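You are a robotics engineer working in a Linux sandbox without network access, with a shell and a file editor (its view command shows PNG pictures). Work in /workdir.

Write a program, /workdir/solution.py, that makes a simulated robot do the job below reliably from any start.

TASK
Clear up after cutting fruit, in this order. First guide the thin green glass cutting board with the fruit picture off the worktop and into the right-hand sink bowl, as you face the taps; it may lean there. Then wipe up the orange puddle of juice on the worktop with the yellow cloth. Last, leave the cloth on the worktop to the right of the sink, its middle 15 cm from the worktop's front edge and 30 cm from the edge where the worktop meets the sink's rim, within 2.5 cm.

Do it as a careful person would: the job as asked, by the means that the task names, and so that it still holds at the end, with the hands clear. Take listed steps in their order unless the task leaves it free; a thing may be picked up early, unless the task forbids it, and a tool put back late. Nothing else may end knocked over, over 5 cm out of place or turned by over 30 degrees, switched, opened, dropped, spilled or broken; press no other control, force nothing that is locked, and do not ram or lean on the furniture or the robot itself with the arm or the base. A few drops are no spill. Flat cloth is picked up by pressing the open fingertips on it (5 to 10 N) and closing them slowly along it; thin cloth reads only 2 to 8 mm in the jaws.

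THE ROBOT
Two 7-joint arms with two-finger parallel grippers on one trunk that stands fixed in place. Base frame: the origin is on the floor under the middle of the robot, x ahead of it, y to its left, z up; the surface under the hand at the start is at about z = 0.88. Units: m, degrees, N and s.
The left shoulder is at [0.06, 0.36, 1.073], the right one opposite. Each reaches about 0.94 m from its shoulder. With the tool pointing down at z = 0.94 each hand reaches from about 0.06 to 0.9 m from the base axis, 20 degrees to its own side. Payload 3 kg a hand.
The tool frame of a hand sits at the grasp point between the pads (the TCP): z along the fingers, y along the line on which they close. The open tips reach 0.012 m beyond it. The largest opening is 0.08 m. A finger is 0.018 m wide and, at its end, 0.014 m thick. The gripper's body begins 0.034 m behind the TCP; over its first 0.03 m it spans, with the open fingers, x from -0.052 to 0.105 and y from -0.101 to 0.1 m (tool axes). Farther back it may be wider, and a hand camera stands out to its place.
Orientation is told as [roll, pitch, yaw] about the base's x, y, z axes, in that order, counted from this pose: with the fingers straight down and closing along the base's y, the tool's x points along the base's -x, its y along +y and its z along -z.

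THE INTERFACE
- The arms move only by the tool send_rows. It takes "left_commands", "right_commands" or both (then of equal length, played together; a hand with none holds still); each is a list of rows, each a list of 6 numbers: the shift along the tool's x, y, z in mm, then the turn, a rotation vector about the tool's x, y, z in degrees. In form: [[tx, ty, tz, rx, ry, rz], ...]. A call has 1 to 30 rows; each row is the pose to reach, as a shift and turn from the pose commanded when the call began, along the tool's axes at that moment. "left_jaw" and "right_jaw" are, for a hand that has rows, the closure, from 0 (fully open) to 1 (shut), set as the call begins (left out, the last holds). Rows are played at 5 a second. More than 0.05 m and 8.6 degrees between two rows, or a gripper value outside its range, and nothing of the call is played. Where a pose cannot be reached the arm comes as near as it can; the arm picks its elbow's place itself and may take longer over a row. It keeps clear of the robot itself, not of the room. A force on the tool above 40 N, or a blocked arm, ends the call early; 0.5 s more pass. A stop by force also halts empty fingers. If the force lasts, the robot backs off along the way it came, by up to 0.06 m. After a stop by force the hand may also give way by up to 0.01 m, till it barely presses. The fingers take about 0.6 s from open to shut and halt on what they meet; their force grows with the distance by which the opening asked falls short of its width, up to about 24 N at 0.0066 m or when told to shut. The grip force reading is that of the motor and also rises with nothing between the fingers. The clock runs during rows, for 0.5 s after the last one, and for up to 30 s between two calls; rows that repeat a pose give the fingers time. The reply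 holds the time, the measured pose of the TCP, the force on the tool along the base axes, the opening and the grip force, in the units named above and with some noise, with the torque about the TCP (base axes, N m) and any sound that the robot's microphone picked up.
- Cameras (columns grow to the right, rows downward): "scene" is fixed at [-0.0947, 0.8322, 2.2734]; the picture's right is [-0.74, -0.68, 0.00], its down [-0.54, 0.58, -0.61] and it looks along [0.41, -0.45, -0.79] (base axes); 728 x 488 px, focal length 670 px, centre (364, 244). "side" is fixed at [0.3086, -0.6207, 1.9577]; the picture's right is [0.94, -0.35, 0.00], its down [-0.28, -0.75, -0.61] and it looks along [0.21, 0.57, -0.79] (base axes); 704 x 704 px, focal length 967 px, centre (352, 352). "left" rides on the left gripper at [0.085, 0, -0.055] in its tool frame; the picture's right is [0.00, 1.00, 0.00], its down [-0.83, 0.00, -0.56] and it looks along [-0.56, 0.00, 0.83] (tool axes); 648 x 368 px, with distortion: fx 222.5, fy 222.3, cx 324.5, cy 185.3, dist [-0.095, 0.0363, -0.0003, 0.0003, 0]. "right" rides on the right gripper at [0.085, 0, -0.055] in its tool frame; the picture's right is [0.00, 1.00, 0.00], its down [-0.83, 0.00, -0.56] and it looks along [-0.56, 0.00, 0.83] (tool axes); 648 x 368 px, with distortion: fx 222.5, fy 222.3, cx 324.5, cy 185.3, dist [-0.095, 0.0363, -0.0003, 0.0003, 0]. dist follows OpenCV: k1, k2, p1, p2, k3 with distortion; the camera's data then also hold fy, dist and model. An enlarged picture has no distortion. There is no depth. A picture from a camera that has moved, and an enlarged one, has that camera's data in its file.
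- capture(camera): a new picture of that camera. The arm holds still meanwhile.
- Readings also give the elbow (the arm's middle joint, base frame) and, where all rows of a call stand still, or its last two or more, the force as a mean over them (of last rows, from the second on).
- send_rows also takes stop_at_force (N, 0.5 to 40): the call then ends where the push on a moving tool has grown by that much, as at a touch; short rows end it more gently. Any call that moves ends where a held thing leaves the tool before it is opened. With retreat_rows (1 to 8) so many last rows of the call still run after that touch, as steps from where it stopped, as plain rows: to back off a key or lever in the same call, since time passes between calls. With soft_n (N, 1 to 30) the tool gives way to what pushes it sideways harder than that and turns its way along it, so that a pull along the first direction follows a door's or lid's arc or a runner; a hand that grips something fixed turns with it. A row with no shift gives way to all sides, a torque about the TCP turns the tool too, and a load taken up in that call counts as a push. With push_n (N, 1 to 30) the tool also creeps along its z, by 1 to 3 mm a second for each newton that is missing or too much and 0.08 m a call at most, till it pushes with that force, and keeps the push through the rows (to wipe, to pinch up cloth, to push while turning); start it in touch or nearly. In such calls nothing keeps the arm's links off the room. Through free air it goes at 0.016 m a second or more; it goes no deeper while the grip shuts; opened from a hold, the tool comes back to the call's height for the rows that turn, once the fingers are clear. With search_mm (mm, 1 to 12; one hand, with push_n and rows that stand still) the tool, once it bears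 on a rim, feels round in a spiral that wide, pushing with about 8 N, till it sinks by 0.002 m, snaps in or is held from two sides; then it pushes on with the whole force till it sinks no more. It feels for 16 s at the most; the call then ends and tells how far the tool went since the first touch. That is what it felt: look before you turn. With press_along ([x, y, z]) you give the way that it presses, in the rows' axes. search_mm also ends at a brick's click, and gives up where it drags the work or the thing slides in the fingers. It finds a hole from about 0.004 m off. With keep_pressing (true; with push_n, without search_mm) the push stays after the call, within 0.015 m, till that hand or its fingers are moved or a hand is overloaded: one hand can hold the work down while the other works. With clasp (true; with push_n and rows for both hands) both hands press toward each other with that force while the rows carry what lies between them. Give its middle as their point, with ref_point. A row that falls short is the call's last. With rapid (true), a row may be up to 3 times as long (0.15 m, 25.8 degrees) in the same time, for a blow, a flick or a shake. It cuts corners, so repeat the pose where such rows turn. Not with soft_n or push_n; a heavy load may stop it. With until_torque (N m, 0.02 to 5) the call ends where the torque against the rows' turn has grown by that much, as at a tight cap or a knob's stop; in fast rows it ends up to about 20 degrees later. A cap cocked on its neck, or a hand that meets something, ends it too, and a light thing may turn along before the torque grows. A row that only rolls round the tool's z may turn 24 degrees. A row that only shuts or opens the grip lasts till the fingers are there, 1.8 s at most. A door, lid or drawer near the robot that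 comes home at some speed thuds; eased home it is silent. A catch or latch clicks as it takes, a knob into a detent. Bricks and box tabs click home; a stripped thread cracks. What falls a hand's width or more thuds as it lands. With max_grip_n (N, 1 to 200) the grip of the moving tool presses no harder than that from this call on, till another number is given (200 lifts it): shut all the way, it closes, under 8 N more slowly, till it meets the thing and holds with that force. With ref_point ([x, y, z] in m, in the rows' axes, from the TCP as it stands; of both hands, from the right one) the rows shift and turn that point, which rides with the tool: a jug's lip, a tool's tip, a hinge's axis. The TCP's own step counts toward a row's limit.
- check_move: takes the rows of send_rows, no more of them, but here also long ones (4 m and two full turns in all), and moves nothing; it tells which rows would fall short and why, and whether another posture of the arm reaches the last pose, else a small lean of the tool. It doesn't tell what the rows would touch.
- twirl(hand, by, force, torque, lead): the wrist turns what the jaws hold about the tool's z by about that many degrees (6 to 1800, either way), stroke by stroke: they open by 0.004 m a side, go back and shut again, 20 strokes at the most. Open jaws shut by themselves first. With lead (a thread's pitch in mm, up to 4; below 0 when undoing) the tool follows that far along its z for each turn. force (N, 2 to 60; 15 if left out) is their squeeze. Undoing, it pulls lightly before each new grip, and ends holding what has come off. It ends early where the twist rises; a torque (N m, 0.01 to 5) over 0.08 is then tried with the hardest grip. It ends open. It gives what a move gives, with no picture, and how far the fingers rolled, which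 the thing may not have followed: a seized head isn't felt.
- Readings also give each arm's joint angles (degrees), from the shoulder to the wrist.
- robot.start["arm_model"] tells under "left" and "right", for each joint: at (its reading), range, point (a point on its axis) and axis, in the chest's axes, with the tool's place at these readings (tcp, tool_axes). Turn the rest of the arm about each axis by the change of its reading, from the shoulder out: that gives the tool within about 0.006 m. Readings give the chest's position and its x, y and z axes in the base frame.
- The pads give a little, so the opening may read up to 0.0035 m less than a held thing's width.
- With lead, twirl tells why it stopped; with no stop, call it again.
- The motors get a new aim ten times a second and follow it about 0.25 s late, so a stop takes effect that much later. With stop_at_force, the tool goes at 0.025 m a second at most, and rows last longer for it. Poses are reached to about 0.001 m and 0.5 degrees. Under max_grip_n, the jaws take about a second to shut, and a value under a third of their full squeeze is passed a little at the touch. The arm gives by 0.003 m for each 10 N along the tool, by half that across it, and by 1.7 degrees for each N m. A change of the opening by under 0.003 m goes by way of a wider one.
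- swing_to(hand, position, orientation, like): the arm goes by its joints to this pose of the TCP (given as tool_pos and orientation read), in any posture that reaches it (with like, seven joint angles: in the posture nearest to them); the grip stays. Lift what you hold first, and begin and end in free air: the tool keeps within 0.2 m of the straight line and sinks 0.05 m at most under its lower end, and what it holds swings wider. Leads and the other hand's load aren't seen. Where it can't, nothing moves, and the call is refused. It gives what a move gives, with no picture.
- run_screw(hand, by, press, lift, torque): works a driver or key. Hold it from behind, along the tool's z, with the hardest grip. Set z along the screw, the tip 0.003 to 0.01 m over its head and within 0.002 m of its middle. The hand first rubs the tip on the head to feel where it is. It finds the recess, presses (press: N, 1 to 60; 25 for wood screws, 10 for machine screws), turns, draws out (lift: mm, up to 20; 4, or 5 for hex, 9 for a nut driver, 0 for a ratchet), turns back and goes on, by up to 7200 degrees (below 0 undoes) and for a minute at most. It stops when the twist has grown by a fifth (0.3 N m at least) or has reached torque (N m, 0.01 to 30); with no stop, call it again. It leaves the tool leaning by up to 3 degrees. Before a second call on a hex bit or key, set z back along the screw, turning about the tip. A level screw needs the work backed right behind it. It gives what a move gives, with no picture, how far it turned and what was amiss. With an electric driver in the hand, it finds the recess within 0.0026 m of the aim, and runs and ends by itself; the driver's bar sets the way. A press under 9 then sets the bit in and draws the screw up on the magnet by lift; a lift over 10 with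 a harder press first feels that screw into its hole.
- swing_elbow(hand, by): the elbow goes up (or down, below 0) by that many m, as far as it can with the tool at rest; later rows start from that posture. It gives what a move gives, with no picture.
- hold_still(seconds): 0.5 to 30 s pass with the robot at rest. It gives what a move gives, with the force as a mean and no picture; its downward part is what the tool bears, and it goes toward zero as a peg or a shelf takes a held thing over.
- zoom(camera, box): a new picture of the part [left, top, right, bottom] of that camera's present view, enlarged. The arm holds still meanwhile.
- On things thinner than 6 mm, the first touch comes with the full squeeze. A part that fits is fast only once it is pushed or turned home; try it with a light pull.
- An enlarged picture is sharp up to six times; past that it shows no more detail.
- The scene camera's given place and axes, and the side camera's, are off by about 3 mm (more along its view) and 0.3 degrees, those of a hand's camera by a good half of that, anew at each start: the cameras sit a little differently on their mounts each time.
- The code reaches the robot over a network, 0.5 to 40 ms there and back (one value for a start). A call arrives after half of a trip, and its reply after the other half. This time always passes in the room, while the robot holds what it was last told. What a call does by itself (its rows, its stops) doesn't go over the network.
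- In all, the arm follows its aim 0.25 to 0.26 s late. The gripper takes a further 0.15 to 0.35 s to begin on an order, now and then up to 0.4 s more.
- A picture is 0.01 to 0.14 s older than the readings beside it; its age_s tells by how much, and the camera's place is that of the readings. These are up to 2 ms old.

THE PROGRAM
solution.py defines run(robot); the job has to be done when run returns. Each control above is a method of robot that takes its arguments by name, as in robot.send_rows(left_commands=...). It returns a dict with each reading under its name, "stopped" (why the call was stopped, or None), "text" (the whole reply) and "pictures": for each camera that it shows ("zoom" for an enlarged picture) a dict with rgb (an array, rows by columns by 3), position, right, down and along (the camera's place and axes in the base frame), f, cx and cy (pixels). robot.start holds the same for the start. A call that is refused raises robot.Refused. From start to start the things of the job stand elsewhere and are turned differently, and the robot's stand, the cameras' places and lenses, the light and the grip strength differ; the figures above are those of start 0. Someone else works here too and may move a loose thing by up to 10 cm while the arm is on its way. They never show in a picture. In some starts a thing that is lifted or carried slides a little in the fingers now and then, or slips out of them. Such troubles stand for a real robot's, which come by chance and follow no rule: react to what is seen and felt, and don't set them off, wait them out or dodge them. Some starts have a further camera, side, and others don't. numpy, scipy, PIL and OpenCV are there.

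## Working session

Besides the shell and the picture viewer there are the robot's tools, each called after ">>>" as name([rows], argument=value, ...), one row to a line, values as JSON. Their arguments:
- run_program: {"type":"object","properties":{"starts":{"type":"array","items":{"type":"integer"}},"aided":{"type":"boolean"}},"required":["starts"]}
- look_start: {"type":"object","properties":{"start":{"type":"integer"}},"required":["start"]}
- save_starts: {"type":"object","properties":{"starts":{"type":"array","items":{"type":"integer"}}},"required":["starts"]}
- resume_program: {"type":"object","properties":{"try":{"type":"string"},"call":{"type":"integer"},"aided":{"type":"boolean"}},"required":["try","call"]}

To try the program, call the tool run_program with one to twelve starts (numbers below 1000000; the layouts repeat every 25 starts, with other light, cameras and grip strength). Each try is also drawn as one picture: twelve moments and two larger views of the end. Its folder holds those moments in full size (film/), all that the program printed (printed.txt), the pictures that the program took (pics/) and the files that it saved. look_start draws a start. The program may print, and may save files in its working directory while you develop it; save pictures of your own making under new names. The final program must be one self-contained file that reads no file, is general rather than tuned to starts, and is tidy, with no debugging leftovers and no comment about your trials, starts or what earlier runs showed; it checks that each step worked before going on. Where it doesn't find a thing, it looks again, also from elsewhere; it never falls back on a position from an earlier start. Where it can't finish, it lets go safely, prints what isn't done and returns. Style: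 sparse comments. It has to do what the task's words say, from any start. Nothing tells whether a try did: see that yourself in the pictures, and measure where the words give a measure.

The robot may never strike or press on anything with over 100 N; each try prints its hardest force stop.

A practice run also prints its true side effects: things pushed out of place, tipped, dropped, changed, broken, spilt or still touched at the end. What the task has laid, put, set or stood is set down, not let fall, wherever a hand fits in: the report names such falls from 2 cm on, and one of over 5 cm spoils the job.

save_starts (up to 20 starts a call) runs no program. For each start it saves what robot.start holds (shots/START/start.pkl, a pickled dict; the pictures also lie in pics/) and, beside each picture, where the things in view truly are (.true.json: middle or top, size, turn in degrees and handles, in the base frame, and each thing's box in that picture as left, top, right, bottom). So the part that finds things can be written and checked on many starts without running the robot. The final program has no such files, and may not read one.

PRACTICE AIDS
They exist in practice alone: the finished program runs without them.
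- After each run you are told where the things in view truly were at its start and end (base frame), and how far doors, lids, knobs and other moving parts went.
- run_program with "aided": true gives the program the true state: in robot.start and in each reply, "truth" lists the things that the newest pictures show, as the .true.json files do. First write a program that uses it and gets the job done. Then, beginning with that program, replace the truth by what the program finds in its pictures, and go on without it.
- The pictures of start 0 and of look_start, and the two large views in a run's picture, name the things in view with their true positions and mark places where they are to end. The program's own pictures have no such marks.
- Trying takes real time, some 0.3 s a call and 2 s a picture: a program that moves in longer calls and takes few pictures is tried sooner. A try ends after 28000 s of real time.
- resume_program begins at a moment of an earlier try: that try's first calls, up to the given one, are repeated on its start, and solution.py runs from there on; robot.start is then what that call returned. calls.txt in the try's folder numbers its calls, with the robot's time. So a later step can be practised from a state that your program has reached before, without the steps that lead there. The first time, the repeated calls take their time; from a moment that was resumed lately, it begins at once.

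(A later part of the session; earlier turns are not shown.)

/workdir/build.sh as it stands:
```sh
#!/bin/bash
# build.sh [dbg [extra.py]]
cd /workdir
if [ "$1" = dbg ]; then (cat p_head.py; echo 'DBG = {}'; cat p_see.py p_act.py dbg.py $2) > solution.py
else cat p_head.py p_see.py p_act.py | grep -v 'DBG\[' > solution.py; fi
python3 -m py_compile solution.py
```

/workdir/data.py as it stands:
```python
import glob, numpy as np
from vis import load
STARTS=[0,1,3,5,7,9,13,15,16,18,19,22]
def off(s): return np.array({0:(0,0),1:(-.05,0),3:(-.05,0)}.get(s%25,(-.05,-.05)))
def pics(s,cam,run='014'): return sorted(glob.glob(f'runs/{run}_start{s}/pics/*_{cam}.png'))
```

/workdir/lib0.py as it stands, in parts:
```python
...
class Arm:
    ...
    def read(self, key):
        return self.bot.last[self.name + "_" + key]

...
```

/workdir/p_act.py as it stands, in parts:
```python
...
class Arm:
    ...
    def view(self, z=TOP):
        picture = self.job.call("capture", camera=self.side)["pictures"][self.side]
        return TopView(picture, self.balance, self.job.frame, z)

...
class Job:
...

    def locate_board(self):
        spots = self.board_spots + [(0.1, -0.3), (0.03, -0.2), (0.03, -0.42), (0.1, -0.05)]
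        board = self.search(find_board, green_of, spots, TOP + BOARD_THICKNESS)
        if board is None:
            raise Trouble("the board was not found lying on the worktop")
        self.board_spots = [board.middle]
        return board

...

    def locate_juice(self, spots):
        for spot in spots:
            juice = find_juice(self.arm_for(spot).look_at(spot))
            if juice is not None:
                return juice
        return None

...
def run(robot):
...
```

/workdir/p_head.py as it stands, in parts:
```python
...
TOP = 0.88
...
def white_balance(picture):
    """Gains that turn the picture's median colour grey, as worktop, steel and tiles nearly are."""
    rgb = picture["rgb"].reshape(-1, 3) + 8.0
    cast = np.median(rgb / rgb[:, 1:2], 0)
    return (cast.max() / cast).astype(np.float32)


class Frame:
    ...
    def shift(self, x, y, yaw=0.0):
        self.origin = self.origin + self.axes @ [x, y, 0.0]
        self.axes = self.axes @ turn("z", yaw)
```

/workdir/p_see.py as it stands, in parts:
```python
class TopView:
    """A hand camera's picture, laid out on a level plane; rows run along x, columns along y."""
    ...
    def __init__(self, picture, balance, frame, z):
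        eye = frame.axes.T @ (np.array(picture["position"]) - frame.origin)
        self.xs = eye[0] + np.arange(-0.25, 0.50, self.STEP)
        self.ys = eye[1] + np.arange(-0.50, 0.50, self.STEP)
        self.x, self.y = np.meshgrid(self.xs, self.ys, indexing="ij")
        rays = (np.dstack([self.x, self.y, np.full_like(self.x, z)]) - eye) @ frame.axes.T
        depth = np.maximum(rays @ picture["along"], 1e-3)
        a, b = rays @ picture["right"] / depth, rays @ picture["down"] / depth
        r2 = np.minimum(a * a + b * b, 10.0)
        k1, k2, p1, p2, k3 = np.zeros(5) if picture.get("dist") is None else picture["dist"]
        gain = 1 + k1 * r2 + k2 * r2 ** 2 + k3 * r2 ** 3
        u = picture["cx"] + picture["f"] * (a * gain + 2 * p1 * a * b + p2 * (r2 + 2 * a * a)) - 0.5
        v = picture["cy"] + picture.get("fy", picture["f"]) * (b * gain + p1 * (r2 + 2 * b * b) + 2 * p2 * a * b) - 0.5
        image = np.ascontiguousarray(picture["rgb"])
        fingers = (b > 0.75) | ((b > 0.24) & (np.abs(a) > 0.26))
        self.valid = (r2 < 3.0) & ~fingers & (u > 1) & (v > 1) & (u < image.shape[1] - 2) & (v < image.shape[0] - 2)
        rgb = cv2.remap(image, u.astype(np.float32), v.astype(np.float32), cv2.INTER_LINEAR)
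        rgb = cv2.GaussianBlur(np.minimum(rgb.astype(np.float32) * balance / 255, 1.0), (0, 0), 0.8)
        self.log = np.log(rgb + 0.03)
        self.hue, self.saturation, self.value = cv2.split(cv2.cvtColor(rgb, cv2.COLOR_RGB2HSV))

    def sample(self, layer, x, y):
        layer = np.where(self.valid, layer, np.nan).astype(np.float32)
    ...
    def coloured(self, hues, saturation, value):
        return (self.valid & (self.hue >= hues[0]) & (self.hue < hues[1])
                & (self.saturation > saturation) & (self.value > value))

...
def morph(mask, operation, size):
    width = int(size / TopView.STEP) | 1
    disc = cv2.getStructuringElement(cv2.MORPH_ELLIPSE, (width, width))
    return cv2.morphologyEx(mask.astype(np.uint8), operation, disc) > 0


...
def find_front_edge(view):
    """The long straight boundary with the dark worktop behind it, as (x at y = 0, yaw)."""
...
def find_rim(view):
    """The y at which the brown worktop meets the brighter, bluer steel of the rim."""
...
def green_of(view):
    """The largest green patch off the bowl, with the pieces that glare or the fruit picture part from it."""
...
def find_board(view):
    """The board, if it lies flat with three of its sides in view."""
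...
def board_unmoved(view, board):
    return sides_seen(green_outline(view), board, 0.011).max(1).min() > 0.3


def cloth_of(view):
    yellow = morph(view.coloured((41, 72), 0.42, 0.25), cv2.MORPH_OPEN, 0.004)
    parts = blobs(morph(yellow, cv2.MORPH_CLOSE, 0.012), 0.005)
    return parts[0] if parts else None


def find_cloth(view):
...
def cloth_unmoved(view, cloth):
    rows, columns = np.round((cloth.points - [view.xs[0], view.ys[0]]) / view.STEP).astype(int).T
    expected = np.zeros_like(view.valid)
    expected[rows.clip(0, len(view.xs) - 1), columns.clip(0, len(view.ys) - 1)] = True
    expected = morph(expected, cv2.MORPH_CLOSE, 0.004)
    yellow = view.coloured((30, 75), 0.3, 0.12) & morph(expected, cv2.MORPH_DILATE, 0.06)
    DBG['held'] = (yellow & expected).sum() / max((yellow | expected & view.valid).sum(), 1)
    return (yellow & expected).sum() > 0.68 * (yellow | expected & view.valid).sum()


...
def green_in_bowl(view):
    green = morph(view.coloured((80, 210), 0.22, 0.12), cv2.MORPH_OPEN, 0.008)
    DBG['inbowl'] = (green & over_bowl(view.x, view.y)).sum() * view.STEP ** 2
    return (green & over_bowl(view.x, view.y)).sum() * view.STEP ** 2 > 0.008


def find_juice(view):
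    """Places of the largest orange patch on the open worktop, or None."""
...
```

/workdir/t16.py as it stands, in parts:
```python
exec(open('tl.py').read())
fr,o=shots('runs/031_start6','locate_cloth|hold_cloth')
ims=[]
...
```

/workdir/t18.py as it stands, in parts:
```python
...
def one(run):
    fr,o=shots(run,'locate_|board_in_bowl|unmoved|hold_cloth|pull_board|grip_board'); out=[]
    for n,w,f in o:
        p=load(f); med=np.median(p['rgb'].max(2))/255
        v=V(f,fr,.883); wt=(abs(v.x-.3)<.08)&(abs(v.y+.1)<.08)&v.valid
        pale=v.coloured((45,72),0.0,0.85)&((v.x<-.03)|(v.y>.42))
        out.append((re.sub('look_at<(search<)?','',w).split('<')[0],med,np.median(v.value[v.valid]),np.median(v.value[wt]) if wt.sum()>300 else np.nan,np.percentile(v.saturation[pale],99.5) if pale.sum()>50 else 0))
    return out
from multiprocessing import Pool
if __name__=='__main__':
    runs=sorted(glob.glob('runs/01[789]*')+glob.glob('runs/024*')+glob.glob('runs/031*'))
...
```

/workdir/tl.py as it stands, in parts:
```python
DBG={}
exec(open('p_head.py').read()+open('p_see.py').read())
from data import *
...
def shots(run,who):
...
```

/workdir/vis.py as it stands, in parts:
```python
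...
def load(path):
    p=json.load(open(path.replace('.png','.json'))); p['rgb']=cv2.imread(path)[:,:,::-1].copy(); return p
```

```bash
cd /workdir; python3 - <<'E'
a=open('p_see.py').read()
def rep(o,n):
    global a
    assert a.count(o)==1,o
    a=a.replace(o,n)
rep('''cv2.COLOR_RGB2HSV))
''','''cv2.COLOR_RGB2HSV))
        self.exposure = min(np.median(self.value[self.valid]) / 0.35, 1.0)
''')
rep("(self.value > value))","(self.value > value * self.exposure))")
rep('''    yellow = morph(view.coloured((41, 72), 0.42, 0.25), cv2.MORPH_OPEN, 0.004)
''','''    washed_out = view.coloured((50, 72), 0.18, 0.0) & (view.value > 0.97)
    yellow = morph(view.coloured((41, 72), 0.42, 0.25) | washed_out, cv2.MORPH_OPEN, 0.004)
''')
rep("view.coloured((30, 75), 0.3, 0.12)","view.coloured((30, 75), 0.25, 0.12)")
open('p_see.py','w').write(a)
E
cat > t19.py <<'E'
exec(open('tl.py').read())
def VG(f,fr,z,g):
    d,b=os.path.split(f); p=load(f); q=load(d+'/000_'+b.split('_')[1])
    for x in (p,q): x['rgb']=np.clip(x['rgb']*g,0,255).astype('u1')
    return TopView(p,white_balance(q),fr,z)
def one(run):
    s=int(run.split('start')[1]); O=off(s)+[.48,.17]
    fr,o=shots(run,'.'); tf=Frame(); tf.shift(*O); bad=[]; board=cloth=None
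    sv=[f for n,w,f in o if 'survey' in w]
    for g in G:
        e0=find_front_edge(VG(sv[0],Frame(),TOP,g))
        if e0 is None or abs(e0[0]-O[0])>.02: bad.append((g,'edge0',e0,round(DBG['front'],2)))
        v=VG(sv[-1],tf,TOP,g); e=find_front_edge(v); r=find_rim(v)
        if e is None or abs(e[0])>.006 or abs(e[1])>.6: bad.append((g,'edge',e,round(DBG['front'],2)))
        if r is None or abs(r)>.006: bad.append((g,'rim',r))
    for n,w,f in o:
        if 'locate_board' in w:
            board=find_board(VG(f,fr,.884,1))
            for g in G:
                b=find_board(VG(f,fr,.884,g))
                if b is None or board is None or np.linalg.norm(b.middle-board.middle)>.003: bad.append((g,n,'board',b and b.middle.round(3),DBG['board']))
        elif w.startswith(('grip_board','pull_board')):
            r1=board_unmoved(VG(f,fr,.884,1),board)
            if not r1: bad.append((1,n,'b moved'))
            for g in G:
                if board_unmoved(VG(f,fr,.884,g),board)!=r1: bad.append((g,n,'unmoved',w[:4]))
        elif 'locate_cloth' in w:
            cloth=find_cloth(VG(f,fr,.883,1))
            if cloth is None: bad.append((1,n,'nocloth')); continue
            for g in G:
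                c=find_cloth(VG(f,fr,.883,g))
                if c is None or np.linalg.norm(c.middle-cloth.middle)>.004: bad.append((g,n,'cloth',c and (c.middle-cloth.middle).round(3)))
        elif w.startswith('hold_cloth'):
            for g in G:
                if not cloth_unmoved(VG(f,fr,.883,g),cloth): bad.append((g,n,'held',round(DBG['held'],2)))
        elif 'board_in_bowl' in w:
            for g in G:
                v=VG(f,fr,.83,g)
                if not (green_in_bowl(v) and green_of(v) is None): bad.append((g,n,'bowl',round(DBG['inbowl'],3)))
        elif 'locate_juice' in w:
            j1=find_juice(VG(f,fr,TOP,1)); n1=0 if j1 is None else len(j1)
            for g in G:
                j=find_juice(VG(f,fr,TOP,g)); k=0 if j is None else len(j)
                if abs(k-n1)>.2*n1: bad.append((g,n,'juice',n1,k))
    return run[5:],bad
G=(0.55,1.0,1.35)
from multiprocessing import Pool
if __name__=='__main__':
    with Pool(6) as p:
        for r,b in p.imap(one,sorted(sum([glob.glob(a) for a in sys.argv[1:]],[]))):
            if b: print(r,str(b).replace('np.float64','').replace('array','')[:600])
    print('end')
E
nproc; time python3 t19.py 'runs/01[789]*' runs/031_start6
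```

```text
2
017_start32 [(1.35, 19, 'board', None, (([0.28, 1.02, 0.76, 0.13]), (0.978)))]
018_start35 [(1.35, 16, 'board', None, (([0.  , 0.8 , 0.47, 0.26]), (1.005))), (1.35, 22, 'board', ([ 0.139, -0.308]), (([0.37, 0.8 , 0.93, 0.12]), (0.987)))]
018_start39 [(0.55, 71, 'board', None, (([0.68, 1.  , 0.98, 1.06]), (1.003))), (1.0, 71, 'board', None, (([0.68, 1.  , 0.98, 1.06]), (1.003))), (1.35, 71, 'board', None, (([0.68, 1.  , 0.98, 1.06]), (1.003))), (0.55, 73, 'board', None, (([0.68, 1.  , 0.98, 1.06]), (1.003))), (1.0, 73, 'board', None, (([0.68, 1.  , 0.98, 1.06]), (1.003))), (1.35, 73, 'board', None, (([0.68, 1.  , 0.98, 1.06]), (1.003))), (0.55, 75, 'board', None, (([0.68, 1.  , 0.98, 1.06]), (1.003))), (1.0, 75, 'board', None, (([0.68, 1.  , 0.98, 1.06]), (1.003))), (1.35, 75, 'board', None, (([0.68, 1.  , 0.98, 1.06]), (1.003))), (0.55, 7
018_start42 [(0.55, 72, 'cloth', ([0.   , 0.004])), (1.35, 72, 'cloth', ([0.   , 0.008])), (0.55, 81, 'cloth', ([ 0.003, -0.005])), (1.35, 81, 'cloth', ([ 0.004, -0.01 ]))]
031_start6 [(1, 43, 'b moved'), (0.55, 113, 'cloth', ([0.001, 0.012])), (1.35, 113, 'cloth', ([0.   , 0.006])), (0.55, 121, 'cloth', ([0.003, 0.041])), (1.35, 121, 'cloth', ([0.001, 0.019])), (0.55, 129, 'cloth', ([0.004, 0.045])), (1.35, 129, 'cloth', ([-0.   ,  0.036])), (0.55, 137, 'cloth', ([0.001, 0.026])), (1.35, 137, 'cloth', ([0.001, 0.01 ])), (0.55, 145, 'cloth', ([0.001, 0.011])), (1.35, 145, 'cloth', ([0.   , 0.005])), (0.55, 153, 'cloth', ([-0.001,  0.037])), (1.35, 153, 'cloth', ([0.001, 0.012]))]
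end
real	3m22.650s
user	6m26.671s
sys	0m3.736s
```

```bash
cd /workdir; ./build.sh dbg
```

```text
(no output)
```

>>> run_program(starts=[6,240,288,256,267,299,290,53,250,205])

```text
start 6: the program ran to its end; ended at 197 s after 122 calls; force stops 0; side effects: none; picture: runs/037_start6/film.png
truly, at the start (base frame, m): glass cutting board middle [0.565, -0.191, 0.882], turned -90.0 degrees; right sink bowl top [0.732, 0.346, 0.727], turned -90.0 degrees; dish cloth middle [0.513, 0.321, 0.882]; sink side worktop top [0.6, -0.17, 0.88], turned -90.0 degrees; teacup middle [0.775, -0.3, 0.939], turned -20.0 degrees; tap lever middle [0.876, 0.439, 0.995], turned to -0.0 degrees (shut 0.0, open 25.0); tap spout middle [0.868, 0.473, 1.149], turned to 0.0 degrees (shut 0.0, open -100.0); teacup middle [0.775, -0.405, 0.939], turned 25.0 degrees; tap heat dial middle [0.894, 0.473, 0.976], turned to 0.0 degrees (shut -40.0, open 40.0); tea bag middle [0.608, -0.485, 0.891]; saucer middle [0.608, -0.485, 0.89], turned -90.0 degrees; right burner knob middle [0.333, 0.648, 0.9], turned to 0.0 degrees (shut 0.0, open 180.0); green bottle lid middle [0.745, 0.697, 0.996], turned -90.0 degrees; filter tap handle middle [0.917, 0.091, 0.925], turned to 0.0 degrees (shut 0.0, open 90.0)
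truly, at the end (base frame, m): glass cutting board middle [0.727, 0.339, 0.808], turned -2.0 degrees; right sink bowl top [0.732, 0.346, 0.727], turned -90.0 degrees; dish cloth middle [0.574, -0.173, 0.881]; sink side worktop top [0.6, -0.17, 0.88], turned -90.0 degrees; teacup middle [0.775, -0.3, 0.939], turned -20.0 degrees; tap spout middle [0.868, 0.473, 1.149], turned to 0.0 degrees (shut 0.0, open -100.0); teacup middle [0.775, -0.405, 0.939], turned 25.0 degrees; tap lever middle [0.876, 0.439, 0.995], turned to -0.0 degrees (shut 0.0, open 25.0); tea bag middle [0.608, -0.485, 0.891]; saucer middle [0.608, -0.485, 0.89], turned -90.0 degrees; tap heat dial middle [0.894, 0.473, 0.976], turned to 0.0 degrees (shut -40.0, open 40.0); right burner knob middle [0.333, 0.648, 0.9], turned to 0.0 degrees (shut 0.0, open 180.0); dish rack middle [0.858, -0.43, 0.946], turned -90.0 degrees; steel wool pad middle [0.937, -0.153, 0.893]
truly, parts that move: tap lever turns from 0 (shut) to 25 (open) degrees: -0 at the start, -0 to -0 on the way, -0 at the end; tap spout turns from 0 (shut) to -100 (open) degrees: 0 at the start, 0 to 0 on the way, 0 at the end; tap heat dial turns from -40 (shut) to 40 (open) degrees: 0 at the start, 0 to 0 on the way, 0 at the end; right burner knob turns from 0 (shut) to 180 (open) degrees: 0 at the start, 0 to 0 on the way, 0 at the end; filter tap handle turns from 0 (shut) to 90 (open) degrees: 0 at the start, 0 to 0 on the way, 0 at the end; pan cupboard door turns from 0 (shut) to 95 (open) degrees: 0 at the start, 0 to 0 on the way, 0 at the end; back burner knob turns from 0 (shut) to 180 (open) degrees: 0 at the start, 0 to 0 on the way, 0 at the end; oven temperature dial turns from 0 (shut) to 260 (open) degrees: -0 at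 the start, -0 to -0 on the way, -0 at the end
Done: the board is in the bowl, the juice is wiped up and the cloth lies at its place.

start 240: the program ran to its end; ended at 196 s after 121 calls; force stops 0; side effects: none; picture: runs/037_start240/film.png
truly, at the start (base frame, m): glass cutting board middle [0.565, -0.191, 0.882], turned -90.0 degrees; right sink bowl top [0.732, 0.347, 0.727], turned -90.0 degrees; dish cloth middle [0.513, 0.321, 0.882]; sink side worktop top [0.6, -0.17, 0.88], turned -90.0 degrees; teacup middle [0.775, -0.3, 0.939], turned -20.0 degrees; tap spout middle [0.868, 0.473, 1.149], turned to 0.0 degrees (shut 0.0, open -100.0); tap lever middle [0.876, 0.439, 0.995], turned to -0.0 degrees (shut 0.0, open 25.0); teacup middle [0.775, -0.405, 0.939], turned 25.0 degrees; tea bag middle [0.608, -0.485, 0.891]; saucer middle [0.608, -0.485, 0.89], turned -90.0 degrees; tap heat dial middle [0.893, 0.473, 0.976], turned to 0.0 degrees (shut -40.0, open 40.0); steel wool pad middle [0.937, -0.153, 0.893]
truly, at the end (base frame, m): glass cutting board middle [0.727, 0.336, 0.809], turned -3.0 degrees; right sink bowl top [0.732, 0.347, 0.727], turned -90.0 degrees; dish cloth middle [0.576, -0.173, 0.882]; sink side worktop top [0.6, -0.17, 0.88], turned -90.0 degrees; teacup middle [0.775, -0.3, 0.939], turned -20.0 degrees; tap spout middle [0.868, 0.473, 1.149], turned to 0.0 degrees (shut 0.0, open -100.0); teacup middle [0.775, -0.405, 0.939], turned 25.0 degrees; tap lever middle [0.876, 0.439, 0.995], turned to -0.0 degrees (shut 0.0, open 25.0); tea bag middle [0.608, -0.485, 0.891]; saucer middle [0.608, -0.485, 0.89], turned -90.0 degrees; tap heat dial middle [0.893, 0.473, 0.976], turned to 0.0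 degrees (shut -40.0, open 40.0); dish rack middle [0.858, -0.43, 0.946], turned -90.0 degrees; steel wool pad middle [0.937, -0.153, 0.893]
truly, parts that move: tap spout turns from 0 (shut) to -100 (open) degrees: 0 at the start, 0 to 0 on the way, 0 at the end; tap lever turns from 0 (shut) to 25 (open) degrees: -0 at the start, -0 to -0 on the way, -0 at the end; tap heat dial turns from -40 (shut) to 40 (open) degrees: 0 at the start, 0 to 0 on the way, 0 at the end; filter tap handle turns from 0 (shut) to 90 (open) degrees: 0 at the start, 0 to 0 on the way, 0 at the end; pan cupboard door turns from 0 (shut) to 95 (open) degrees: 0 at the start, 0 to 0 on the way, 0 at the end; right burner knob turns from 0 (shut) to 180 (open) degrees: 0 at the start, 0 to 0 on the way, 0 at the end; sink cupboard door turns from 0 (shut) to 100 (open) degrees: 0 at the start, 0 to 0 on the way, 0 at the end; oven temperature dial turns from 0 (shut) to 260 (open) degrees: -0 at the start, -0 to -0 on the way, -0 at the end
Done: the board is in the bowl, the juice is wiped up and the cloth lies at its place.

start 288: the program ran to its end; ended at 204 s after 132 calls; force stops 0; side effects: none; picture: runs/037_start288/film.png
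truly, at the start (base frame, m): glass cutting board middle [0.565, -0.191, 0.882], turned -90.0 degrees; right sink bowl top [0.732, 0.346, 0.727], turned -90.0 degrees; dish cloth middle [0.513, 0.321, 0.882]; sink side worktop top [0.6, -0.17, 0.88], turned -90.0 degrees; teacup middle [0.775, -0.3, 0.939], turned -20.0 degrees; teacup middle [0.775, -0.405, 0.939], turned 25.0 degrees; tea bag middle [0.608, -0.485, 0.891]; saucer middle [0.608, -0.485, 0.89], turned -90.0 degrees; dish rack middle [0.858, -0.43, 0.946], turned -90.0 degrees; drip tray middle [0.858, -0.43, 0.886], turned -90.0 degrees; steel wool pad middle [0.937, -0.153, 0.893]; teaspoon middle [0.605, -0.595, 0.887], turned -18.0 degrees; tap spout middle [0.868, 0.473, 1.149], turned to 0.0 degrees (shut 0.0, open -100.0)
truly, at the end (base frame, m): glass cutting board middle [0.728, 0.335, 0.809], turned -3.0 degrees; right sink bowl top [0.732, 0.346, 0.727], turned -90.0 degrees; dish cloth middle [0.576, -0.181, 0.882]; sink side worktop top [0.6, -0.17, 0.88], turned -90.0 degrees; teacup middle [0.775, -0.3, 0.939], turned -20.0 degrees; teacup middle [0.775, -0.405, 0.939], turned 25.0 degrees; tap spout middle [0.868, 0.473, 1.149], turned to 0.0 degrees (shut 0.0, open -100.0); tap lever middle [0.876, 0.439, 0.995], turned to -0.0 degrees (shut 0.0, open 25.0); tea bag middle [0.608, -0.485, 0.891]; saucer middle [0.608, -0.485, 0.89], turned -90.0 degrees; tap heat dial middle [0.894, 0.473, 0.976], turned to 0.0 degrees (shut -40.0, open 40.0); dish rack middle [0.858, -0.43, 0.946], turned -90.0 degrees; right burner knob middle [0.333, 0.648, 0.9], turned to 0.0 degrees (shut 0.0, open 180.0); steel wool pad middle [0.937, -0.153, 0.893]
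truly, parts that move: tap spout turns from 0 (shut) to -100 (open) degrees: 0 at the start, 0 to 0 on the way, 0 at the end; filter tap handle turns from 0 (shut) to 90 (open) degrees: 0 at the start, 0 to 0 on the way, 0 at the end; right burner knob turns from 0 (shut) to 180 (open) degrees: 0 at the start, 0 to 0 on the way, 0 at the end; pan cupboard door turns from 0 (shut) to 95 (open) degrees: 0 at the start, 0 to 0 on the way, 0 at the end; tap heat dial turns from -40 (shut) to 40 (open) degrees: 0 at the start, 0 to 0 on the way, 0 at the end; oven temperature dial turns from 0 (shut) to 260 (open) degrees: -0 at the start, -0 to -0 on the way, -0 at the end; sink cupboard door turns from 0 (shut) to 100 (open) degrees: 0 at the start, 0 to 0 on the way, 0 at the end; tap lever turns from 0 (shut) to 25 (open) degrees: -0 at the start, -0 to -0 on the way, -0 at the end
Done: the board is in the bowl, the juice is wiped up and the cloth lies at its place.

start 256: the program ran to its end; ended at 199 s after 124 calls; force stops 0; side effects: none; picture: runs/037_start256/film.png
truly, at the start (base frame, m): glass cutting board middle [0.565, -0.191, 0.882], turned -90.0 degrees; right sink bowl top [0.732, 0.346, 0.727], turned -90.0 degrees; dish cloth middle [0.513, 0.321, 0.882]; sink side worktop top [0.6, -0.17, 0.88], turned -90.0 degrees; teacup middle [0.775, -0.3, 0.939], turned -20.0 degrees; teacup middle [0.775, -0.405, 0.939], turned 25.0 degrees; tap spout middle [0.868, 0.473, 1.149], turned to 0.0 degrees (shut 0.0, open -100.0); steel wool pad middle [0.937, -0.153, 0.893]; tap lever middle [0.876, 0.439, 0.995], turned to -0.0 degrees (shut 0.0, open 25.0); dish rack middle [0.858, -0.43, 0.946], turned -90.0 degrees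; filter tap handle middle [0.917, 0.091, 0.925], turned to 0.0 degrees (shut 0.0, open 90.0); tap heat dial middle [0.894, 0.473, 0.976], turned to 0.0 degrees (shut -40.0, open 40.0); drip tray middle [0.858, -0.43, 0.886], turned -90.0 degrees; tea bag middle [0.608, -0.485, 0.891]; saucer middle [0.608, -0.485, 0.89], turned -90.0 degrees; large sponge middle [0.962, 0.398, 1.267]
truly, at the end (base frame, m): glass cutting board middle [0.725, 0.338, 0.807], turned -3.0 degrees; right sink bowl top [0.732, 0.346, 0.727], turned -90.0 degrees; dish cloth middle [0.575, -0.175, 0.881]; sink side worktop top [0.6, -0.17, 0.88], turned -90.0 degrees; teacup middle [0.775, -0.3, 0.939], turned -20.0 degrees; tap spout middle [0.868, 0.473, 1.149], turned to 0.0 degrees (shut 0.0, open -100.0); teacup middle [0.775, -0.405, 0.939], turned 25.0 degrees; tap lever middle [0.876, 0.439, 0.995], turned to -0.0 degrees (shut 0.0, open 25.0); tea bag middle [0.608, -0.485, 0.891]; saucer middle [0.608, -0.485, 0.89], turned -90.0 degrees; tap heat dial middle [0.894, 0.473, 0.976], turned to 0.0 degrees (shut -40.0, open 40.0); dish rack middle [0.858, -0.43, 0.946], turned -90.0 degrees; steel wool pad middle [0.937, -0.153, 0.893]
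truly, parts that move: tap spout turns from 0 (shut) to -100 (open) degrees: 0 at the start, 0 to 0 on the way, 0 at the end; tap lever turns from 0 (shut) to 25 (open) degrees: -0 at the start, -0 to -0 on the way, -0 at the end; filter tap handle turns from 0 (shut) to 90 (open) degrees: 0 at the start, 0 to 0 on the way, 0 at the end; tap heat dial turns from -40 (shut) to 40 (open) degrees: 0 at the start, 0 to 0 on the way, 0 at the end; pan cupboard door turns from 0 (shut) to 95 (open) degrees: 0 at the start, 0 to 0 on the way, 0 at the end; right burner knob turns from 0 (shut) to 180 (open) degrees: 0 at the start, 0 to 0 on the way, 0 at the end; sink cupboard door turns from 0 (shut) to 100 (open) degrees: 0 at the start, 0 to 0 on the way, 0 at the end; oven temperature dial turns from 0 (shut) to 260 (open) degrees: -0 at the start, -0 to -0 on the way, -0 at the end
Done: the board is in the bowl, the juice is wiped up and the cloth lies at its place.

start 267: the program ran to its end; ended at 195 s after 121 calls; force stops 0; side effects: none; picture: runs/037_start267/film.png
truly, at the start (base frame, m): glass cutting board middle [0.565, -0.191, 0.882], turned -90.0 degrees; right sink bowl top [0.732, 0.346, 0.727], turned -90.0 degrees; dish cloth middle [0.513, 0.321, 0.882]; sink side worktop top [0.6, -0.17, 0.88], turned -90.0 degrees; teacup middle [0.775, -0.3, 0.939], turned -20.0 degrees; teacup middle [0.775, -0.405, 0.939], turned 25.0 degrees; steel wool pad middle [0.937, -0.153, 0.893]; dish rack middle [0.858, -0.43, 0.946], turned -90.0 degrees; filter tap handle middle [0.917, 0.091, 0.925], turned to 0.0 degrees (shut 0.0, open 90.0); right burner knob middle [0.333, 0.648, 0.9], turned to 0.0 degrees (shut 0.0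, open 180.0); tea bag middle [0.608, -0.485, 0.891]; saucer middle [0.608, -0.485, 0.89], turned -90.0 degrees; tap lever middle [0.876, 0.439, 0.995], turned to -0.0 degrees (shut 0.0, open 25.0); drip tray middle [0.858, -0.43, 0.886], turned -90.0 degrees; tap spout middle [0.868, 0.473, 1.149], turned to 0.0 degrees (shut 0.0, open -100.0); back burner knob middle [0.267, 0.648, 0.9], turned to 0.0 degrees (shut 0.0, open 180.0)
truly, at the end (base frame, m): glass cutting board middle [0.724, 0.338, 0.807], turned -3.0 degrees; right sink bowl top [0.732, 0.346, 0.727], turned -90.0 degrees; dish cloth middle [0.573, -0.176, 0.881]; sink side worktop top [0.6, -0.17, 0.88], turned -90.0 degrees; teacup middle [0.775, -0.3, 0.939], turned -20.0 degrees; teacup middle [0.775, -0.405, 0.939], turned 25.0 degrees; tap spout middle [0.868, 0.473, 1.149], turned to 0.0 degrees (shut 0.0, open -100.0); tap lever middle [0.876, 0.439, 0.995], turned to -0.0 degrees (shut 0.0, open 25.0); tea bag middle [0.608, -0.485, 0.891]; saucer middle [0.608, -0.485, 0.89], turned -90.0 degrees; tap heat dial middle [0.894, 0.473, 0.976], turned to 0.0 degrees (shut -40.0, open 40.0); dish rack middle [0.858, -0.43, 0.946], turned -90.0 degrees; right burner knob middle [0.333, 0.648, 0.9], turned to 0.0 degrees (shut 0.0, open 180.0); steel wool pad middle [0.937, -0.153, 0.893]
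truly, parts that move: filter tap handle turns from 0 (shut) to 90 (open) degrees: 0 at the start, 0 to 0 on the way, 0 at the end; right burner knob turns from 0 (shut) to 180 (open) degrees: 0 at the start, 0 to 0 on the way, 0 at the end; tap lever turns from 0 (shut) to 25 (open) degrees: -0 at the start, -0 to -0 on the way, -0 at the end; tap spout turns from 0 (shut) to -100 (open) degrees: 0 at the start, 0 to 0 on the way, 0 at the end; back burner knob turns from 0 (shut) to 180 (open) degrees: 0 at the start, 0 to 0 on the way, 0 at the end; pan cupboard door turns from 0 (shut) to 95 (open) degrees: 0 at the start, 0 to 0 on the way, 0 at the end; tap heat dial turns from -40 (shut) to 40 (open) degrees: 0 at the start, 0 to 0 on the way, 0 at the end; oven temperature dial turns from 0 (shut) to 260 (open) degrees: -0 at the start, -0 to -0 on the way, -0 at the end
Done: the board is in the bowl, the juice is wiped up and the cloth lies at its place.

start 299: the program ran to its end; ended at 199 s after 124 calls; force stops 0; side effects: none; picture: runs/037_start299/film.png
truly, at the start (base frame, m): glass cutting board middle [0.565, -0.191, 0.882], turned -90.0 degrees; right sink bowl top [0.732, 0.346, 0.727], turned -90.0 degrees; dish cloth middle [0.513, 0.321, 0.882]; sink side worktop top [0.6, -0.17, 0.88], turned -90.0 degrees; teacup middle [0.775, -0.3, 0.939], turned -20.0 degrees; tap spout middle [0.868, 0.473, 1.149], turned to 0.0 degrees (shut 0.0, open -100.0); tap lever middle [0.876, 0.439, 0.995], turned to -0.0 degrees (shut 0.0, open 25.0); teacup middle [0.775, -0.405, 0.939], turned 25.0 degrees; tea bag middle [0.608, -0.485, 0.891]; saucer middle [0.608, -0.485, 0.89], turned -90.0 degrees; tap heat dial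 middle [0.894, 0.473, 0.976], turned to 0.0 degrees (shut -40.0, open 40.0); wire basket middle [0.982, 0.302, 1.345], turned -90.0 degrees; sponge middle [0.962, 0.194, 1.262]; dish rack middle [0.858, -0.43, 0.946], turned -90.0 degrees; steel wool pad middle [0.937, -0.153, 0.893]; green bottle lid middle [0.745, 0.697, 0.996], turned -90.0 degrees
truly, at the end (base frame, m): glass cutting board middle [0.728, 0.339, 0.808], turned -2.0 degrees; right sink bowl top [0.732, 0.346, 0.727], turned -90.0 degrees; dish cloth middle [0.573, -0.177, 0.881]; sink side worktop top [0.6, -0.17, 0.88], turned -90.0 degrees; teacup middle [0.775, -0.3, 0.939], turned -20.0 degrees; tap spout middle [0.868, 0.473, 1.149], turned to 0.0 degrees (shut 0.0, open -100.0); teacup middle [0.775, -0.405, 0.939], turned 25.0 degrees; tap lever middle [0.876, 0.439, 0.995], turned to -0.0 degrees (shut 0.0, open 25.0); tea bag middle [0.608, -0.485, 0.891]; saucer middle [0.608, -0.485, 0.89], turned -90.0 degrees; tap heat dial middle [0.894, 0.473, 0.976], turned to 0.0 degrees (shut -40.0, open 40.0); dish rack middle [0.858, -0.43, 0.946], turned -90.0 degrees; steel wool pad middle [0.937, -0.153, 0.893]
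truly, parts that move: tap spout turns from 0 (shut) to -100 (open) degrees: 0 at the start, 0 to 0 on the way, 0 at the end; tap lever turns from 0 (shut) to 25 (open) degrees: -0 at the start, -0 to -0 on the way, -0 at the end; tap heat dial turns from -40 (shut) to 40 (open) degrees: 0 at the start, 0 to 0 on the way, 0 at the end; filter tap handle turns from 0 (shut) to 90 (open) degrees: 0 at the start, 0 to 0 on the way, 0 at the end; pan cupboard door turns from 0 (shut) to 95 (open) degrees: 0 at the start, 0 to 0 on the way, 0 at the end; right burner knob turns from 0 (shut) to 180 (open) degrees: 0 at the start, 0 to 0 on the way, 0 at the end; oven temperature dial turns from 0 (shut) to 260 (open) degrees: -0 at the start, -0 to -0 on the way, -0 at the end; sink cupboard door turns from 0 (shut) to 100 (open) degrees: 0 at the start, 0 to 0 on the way, 0 at the end
Done: the board is in the bowl, the juice is wiped up and the cloth lies at its place.

start 290: the program ran to its end; ended at 200 s after 124 calls; force stops 0; side effects: none; picture: runs/037_start290/film.png
truly, at the start (base frame, m): glass cutting board middle [0.565, -0.191, 0.882], turned -90.0 degrees; right sink bowl top [0.732, 0.347, 0.727], turned -90.0 degrees; dish cloth middle [0.513, 0.321, 0.882]; sink side worktop top [0.6, -0.17, 0.88], turned -90.0 degrees; teacup middle [0.775, -0.3, 0.939], turned -20.0 degrees; teacup middle [0.775, -0.405, 0.939], turned 25.0 degrees; tap spout middle [0.868, 0.473, 1.149], turned to 0.0 degrees (shut 0.0, open -100.0); tap lever middle [0.876, 0.439, 0.995], turned to -0.0 degrees (shut 0.0, open 25.0); tea bag middle [0.608, -0.485, 0.891]; saucer middle [0.608, -0.485, 0.89], turned -90.0 degrees; dish rack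 middle [0.858, -0.43, 0.946], turned -90.0 degrees; tap heat dial middle [0.893, 0.473, 0.976], turned to 0.0 degrees (shut -40.0, open 40.0); drip tray middle [0.858, -0.43, 0.886], turned -90.0 degrees; steel wool pad middle [0.937, -0.153, 0.893]; green bottle lid middle [0.745, 0.697, 0.996], turned -90.0 degrees; teaspoon middle [0.605, -0.595, 0.887], turned -18.0 degrees
truly, at the end (base frame, m): glass cutting board middle [0.728, 0.338, 0.809], turned -3.0 degrees; right sink bowl top [0.732, 0.347, 0.727], turned -90.0 degrees; dish cloth middle [0.575, -0.176, 0.881]; sink side worktop top [0.6, -0.17, 0.88], turned -90.0 degrees; teacup middle [0.775, -0.3, 0.939], turned -20.0 degrees; tap spout middle [0.868, 0.473, 1.149], turned to 0.0 degrees (shut 0.0, open -100.0); teacup middle [0.775, -0.405, 0.939], turned 25.0 degrees; tap lever middle [0.876, 0.439, 0.995], turned to -0.0 degrees (shut 0.0, open 25.0); tea bag middle [0.608, -0.485, 0.891]; saucer middle [0.608, -0.485, 0.89], turned -90.0 degrees; tap heat dial middle [0.893, 0.473, 0.976], turned to 0.0 degrees (shut -40.0, open 40.0); dish rack middle [0.858, -0.43, 0.946], turned -90.0 degrees; right burner knob middle [0.333, 0.648, 0.9], turned to 0.0 degrees (shut 0.0, open 180.0); steel wool pad middle [0.937, -0.153, 0.893]
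truly, parts that move: tap spout turns from 0 (shut) to -100 (open) degrees: 0 at the start, 0 to 0 on the way, 0 at the end; tap lever turns from 0 (shut) to 25 (open) degrees: -0 at the start, -0 to -0 on the way, -0 at the end; tap heat dial turns from -40 (shut) to 40 (open) degrees: 0 at the start, 0 to 0 on the way, 0 at the end; filter tap handle turns from 0 (shut) to 90 (open) degrees: 0 at the start, 0 to 0 on the way, 0 at the end; right burner knob turns from 0 (shut) to 180 (open) degrees: 0 at the start, 0 to 0 on the way, 0 at the end; pan cupboard door turns from 0 (shut) to 95 (open) degrees: 0 at the start, 0 to 0 on the way, 0 at the end; back burner knob turns from 0 (shut) to 180 (open) degrees: 0 at the start, 0 to 0 on the way, 0 at the end; oven temperature dial turns from 0 (shut) to 260 (open) degrees: -0 at the start, -0 to -0 on the way, -0 at the end
Done: the board is in the bowl, the juice is wiped up and the cloth lies at its place.

start 53: the program ran to its end; ended at 199 s after 120 calls; force stops 0; side effects: none; picture: runs/037_start53/film.png
truly, at the start (base frame, m): glass cutting board middle [0.565, -0.141, 0.882], turned -90.0 degrees; right sink bowl top [0.732, 0.396, 0.727], turned -90.0 degrees; dish cloth middle [0.513, 0.371, 0.882]; sink side worktop top [0.6, -0.12, 0.88], turned -90.0 degrees; teacup middle [0.775, -0.25, 0.939], turned -20.0 degrees; teacup middle [0.775, -0.355, 0.939], turned 25.0 degrees; tea bag middle [0.608, -0.435, 0.891]; saucer middle [0.608, -0.435, 0.89], turned -90.0 degrees; dish rack middle [0.858, -0.38, 0.946], turned -90.0 degrees; steel wool pad middle [0.937, -0.103, 0.893]
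truly, at the end (base frame, m): glass cutting board middle [0.724, 0.389, 0.807], turned -3.0 degrees; right sink bowl top [0.732, 0.396, 0.727], turned -90.0 degrees; dish cloth middle [0.577, -0.126, 0.882]; sink side worktop top [0.6, -0.12, 0.88], turned -90.0 degrees; teacup middle [0.775, -0.25, 0.939], turned -20.0 degrees; teacup middle [0.775, -0.355, 0.939], turned 25.0 degrees; tap spout middle [0.868, 0.523, 1.149], turned to 0.0 degrees (shut 0.0, open -100.0); tap lever middle [0.876, 0.489, 0.995], turned to -0.0 degrees (shut 0.0, open 25.0); tea bag middle [0.608, -0.435, 0.891]; saucer middle [0.608, -0.435, 0.89], turned -90.0 degrees; tap heat dial middle [0.894, 0.523, 0.976], turned to 0.0 degrees (shut -40.0, open 40.0); dish rack middle [0.858, -0.38, 0.946], turned -90.0 degrees; right burner knob middle [0.333, 0.698, 0.9], turned to 0.0 degrees (shut 0.0, open 180.0); steel wool pad middle [0.937, -0.103, 0.893]
truly, parts that move: filter tap handle turns from 0 (shut) to 90 (open) degrees: 0 at the start, 0 to 0 on the way, 0 at the end; tap spout turns from 0 (shut) to -100 (open) degrees: 0 at the start, 0 to 0 on the way, 0 at the end; tap heat dial turns from -40 (shut) to 40 (open) degrees: 0 at the start, 0 to 0 on the way, 0 at the end; right burner knob turns from 0 (shut) to 180 (open) degrees: 0 at the start, 0 to 0 on the way, 0 at the end; pan cupboard door turns from 0 (shut) to 95 (open) degrees: 0 at the start, 0 to 0 on the way, 0 at the end; back burner knob turns from 0 (shut) to 180 (open) degrees: 0 at the start, 0 to 0 on the way, 0 at the end; oven temperature dial turns from 0 (shut) to 260 (open) degrees: -0 at the start, -0 to -0 on the way, -0 at the end; sink cupboard door turns from 0 (shut) to 100 (open) degrees: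 0 at the start, 0 to 0 on the way, 0 at the end
Done: the board is in the bowl, the juice is wiped up and the cloth lies at its place.

start 250: the program ran to its end; ended at 193 s after 123 calls; force stops 0; side effects: none; picture: runs/037_start250/film.png
truly, at the start (base frame, m): glass cutting board middle [0.615, -0.141, 0.882], turned -90.0 degrees; right sink bowl top [0.782, 0.397, 0.727], turned -90.0 degrees; dish cloth middle [0.563, 0.371, 0.882]; sink side worktop top [0.65, -0.12, 0.88], turned -90.0 degrees
truly, at the end (base frame, m): glass cutting board middle [0.776, 0.385, 0.808], turned -2.0 degrees; right sink bowl top [0.782, 0.397, 0.727], turned -90.0 degrees; dish cloth middle [0.63, -0.124, 0.881]; sink side worktop top [0.65, -0.12, 0.88], turned -90.0 degrees; teacup middle [0.825, -0.25, 0.939], turned -20.0 degrees; tap spout middle [0.918, 0.523, 1.149], turned to 0.0 degrees (shut 0.0, open -100.0); teacup middle [0.825, -0.355, 0.939], turned 25.0 degrees; tap lever middle [0.926, 0.489, 0.995], turned to -0.0 degrees (shut 0.0, open 25.0); tea bag middle [0.658, -0.435, 0.891]; saucer middle [0.658, -0.435, 0.89], turned -90.0 degrees; tap heat dial middle [0.943, 0.523, 0.976], turned to 0.0 degrees (shut -40.0, open 40.0); dish rack middle [0.908, -0.38, 0.946], turned -90.0 degrees; right burner knob middle [0.383, 0.698, 0.9], turned to 0.0 degrees (shut 0.0, open 180.0); steel wool pad middle [0.987, -0.103, 0.893]; green bottle lid middle [0.795, 0.747, 0.996], turned -90.0 degrees
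truly, parts that move: filter tap handle turns from 0 (shut) to 90 (open) degrees: 0 at the start, 0 to 0 on the way, 0 at the end; tap spout turns from 0 (shut) to -100 (open) degrees: 0 at the start, 0 to 0 on the way, 0 at the end; tap lever turns from 0 (shut) to 25 (open) degrees: -0 at the start, -0 to -0 on the way, -0 at the end; tap heat dial turns from -40 (shut) to 40 (open) degrees: 0 at the start, 0 to 0 on the way, 0 at the end; right burner knob turns from 0 (shut) to 180 (open) degrees: 0 at the start, 0 to 0 on the way, 0 at the end; pan cupboard door turns from 0 (shut) to 95 (open) degrees: 0 at the start, 0 to 0 on the way, 0 at the end; back burner knob turns from 0 (shut) to 180 (open) degrees: 0 at the start, 0 to 0 on the way, 0 at the end; sink cupboard door turns from 0 (shut) to 100 (open) degrees: 0 at the start, 0 to 0 on the way, 0 at the end
Done: the board is in the bowl, the juice is wiped up and the cloth lies at its place.

start 205: the program ran to its end; ended at 198 s after 125 calls; force stops 0; side effects: none; picture: runs/037_start205/film.png
truly, at the start (base frame, m): glass cutting board middle [0.565, -0.191, 0.882], turned -90.0 degrees; right sink bowl top [0.732, 0.346, 0.727], turned -90.0 degrees; dish cloth middle [0.513, 0.321, 0.882]; sink side worktop top [0.6, -0.17, 0.88], turned -90.0 degrees; tap lever middle [0.876, 0.439, 0.995], turned to -0.0 degrees (shut 0.0, open 25.0); tap spout middle [0.868, 0.473, 1.149], turned to 0.0 degrees (shut 0.0, open -100.0); tap heat dial middle [0.894, 0.473, 0.976], turned to 0.0 degrees (shut -40.0, open 40.0); teacup middle [0.775, -0.3, 0.939], turned -20.0 degrees; teacup middle [0.775, -0.405, 0.939], turned 25.0 degrees; green bottle lid middle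 [0.745, 0.697, 0.996], turned -90.0 degrees; filter tap handle middle [0.917, 0.091, 0.925], turned to 0.0 degrees (shut 0.0, open 90.0); tea bag middle [0.608, -0.485, 0.891]; saucer middle [0.608, -0.485, 0.89], turned -90.0 degrees; wire basket middle [0.982, 0.302, 1.345], turned -90.0 degrees; sponge middle [0.962, 0.194, 1.262]; sponge middle [0.97, 0.19, 1.292]
truly, at the end (base frame, m): glass cutting board middle [0.725, 0.338, 0.807], turned -2.0 degrees; right sink bowl top [0.732, 0.346, 0.727], turned -90.0 degrees; dish cloth middle [0.574, -0.176, 0.881]; sink side worktop top [0.6, -0.17, 0.88], turned -90.0 degrees; teacup middle [0.775, -0.3, 0.939], turned -20.0 degrees; teacup middle [0.775, -0.405, 0.939], turned 25.0 degrees; tap spout middle [0.868, 0.473, 1.149], turned to 0.0 degrees (shut 0.0, open -100.0); tap lever middle [0.876, 0.439, 0.995], turned to -0.0 degrees (shut 0.0, open 25.0); tea bag middle [0.608, -0.485, 0.891]; saucer middle [0.608, -0.485, 0.89], turned -90.0 degrees; tap heat dial middle [0.894, 0.473, 0.976], turned to 0.0 degrees (shut -40.0, open 40.0); dish rack middle [0.858, -0.43, 0.946], turned -90.0 degrees; steel wool pad middle [0.937, -0.153, 0.893]
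truly, parts that move: tap lever turns from 0 (shut) to 25 (open) degrees: -0 at the start, -0 to -0 on the way, -0 at the end; tap spout turns from 0 (shut) to -100 (open) degrees: 0 at the start, 0 to 0 on the way, 0 at the end; tap heat dial turns from -40 (shut) to 40 (open) degrees: 0 at the start, 0 to 0 on the way, 0 at the end; filter tap handle turns from 0 (shut) to 90 (open) degrees: 0 at the start, 0 to 0 on the way, 0 at the end; pan cupboard door turns from 0 (shut) to 95 (open) degrees: 0 at the start, 0 to 0 on the way, 0 at the end; right burner knob turns from 0 (shut) to 180 (open) degrees: 0 at the start, 0 to 0 on the way, 0 at the end; oven temperature dial turns from 0 (shut) to 260 (open) degrees: -0 at the start, -0 to -0 on the way, -0 at the end; sink cupboard door turns from 0 (shut) to 100 (open) degrees: 0 at the start, 0 to 0 on the way, 0 at the end
Done: the board is in the bowl, the juice is wiped up and the cloth lies at its place.
```

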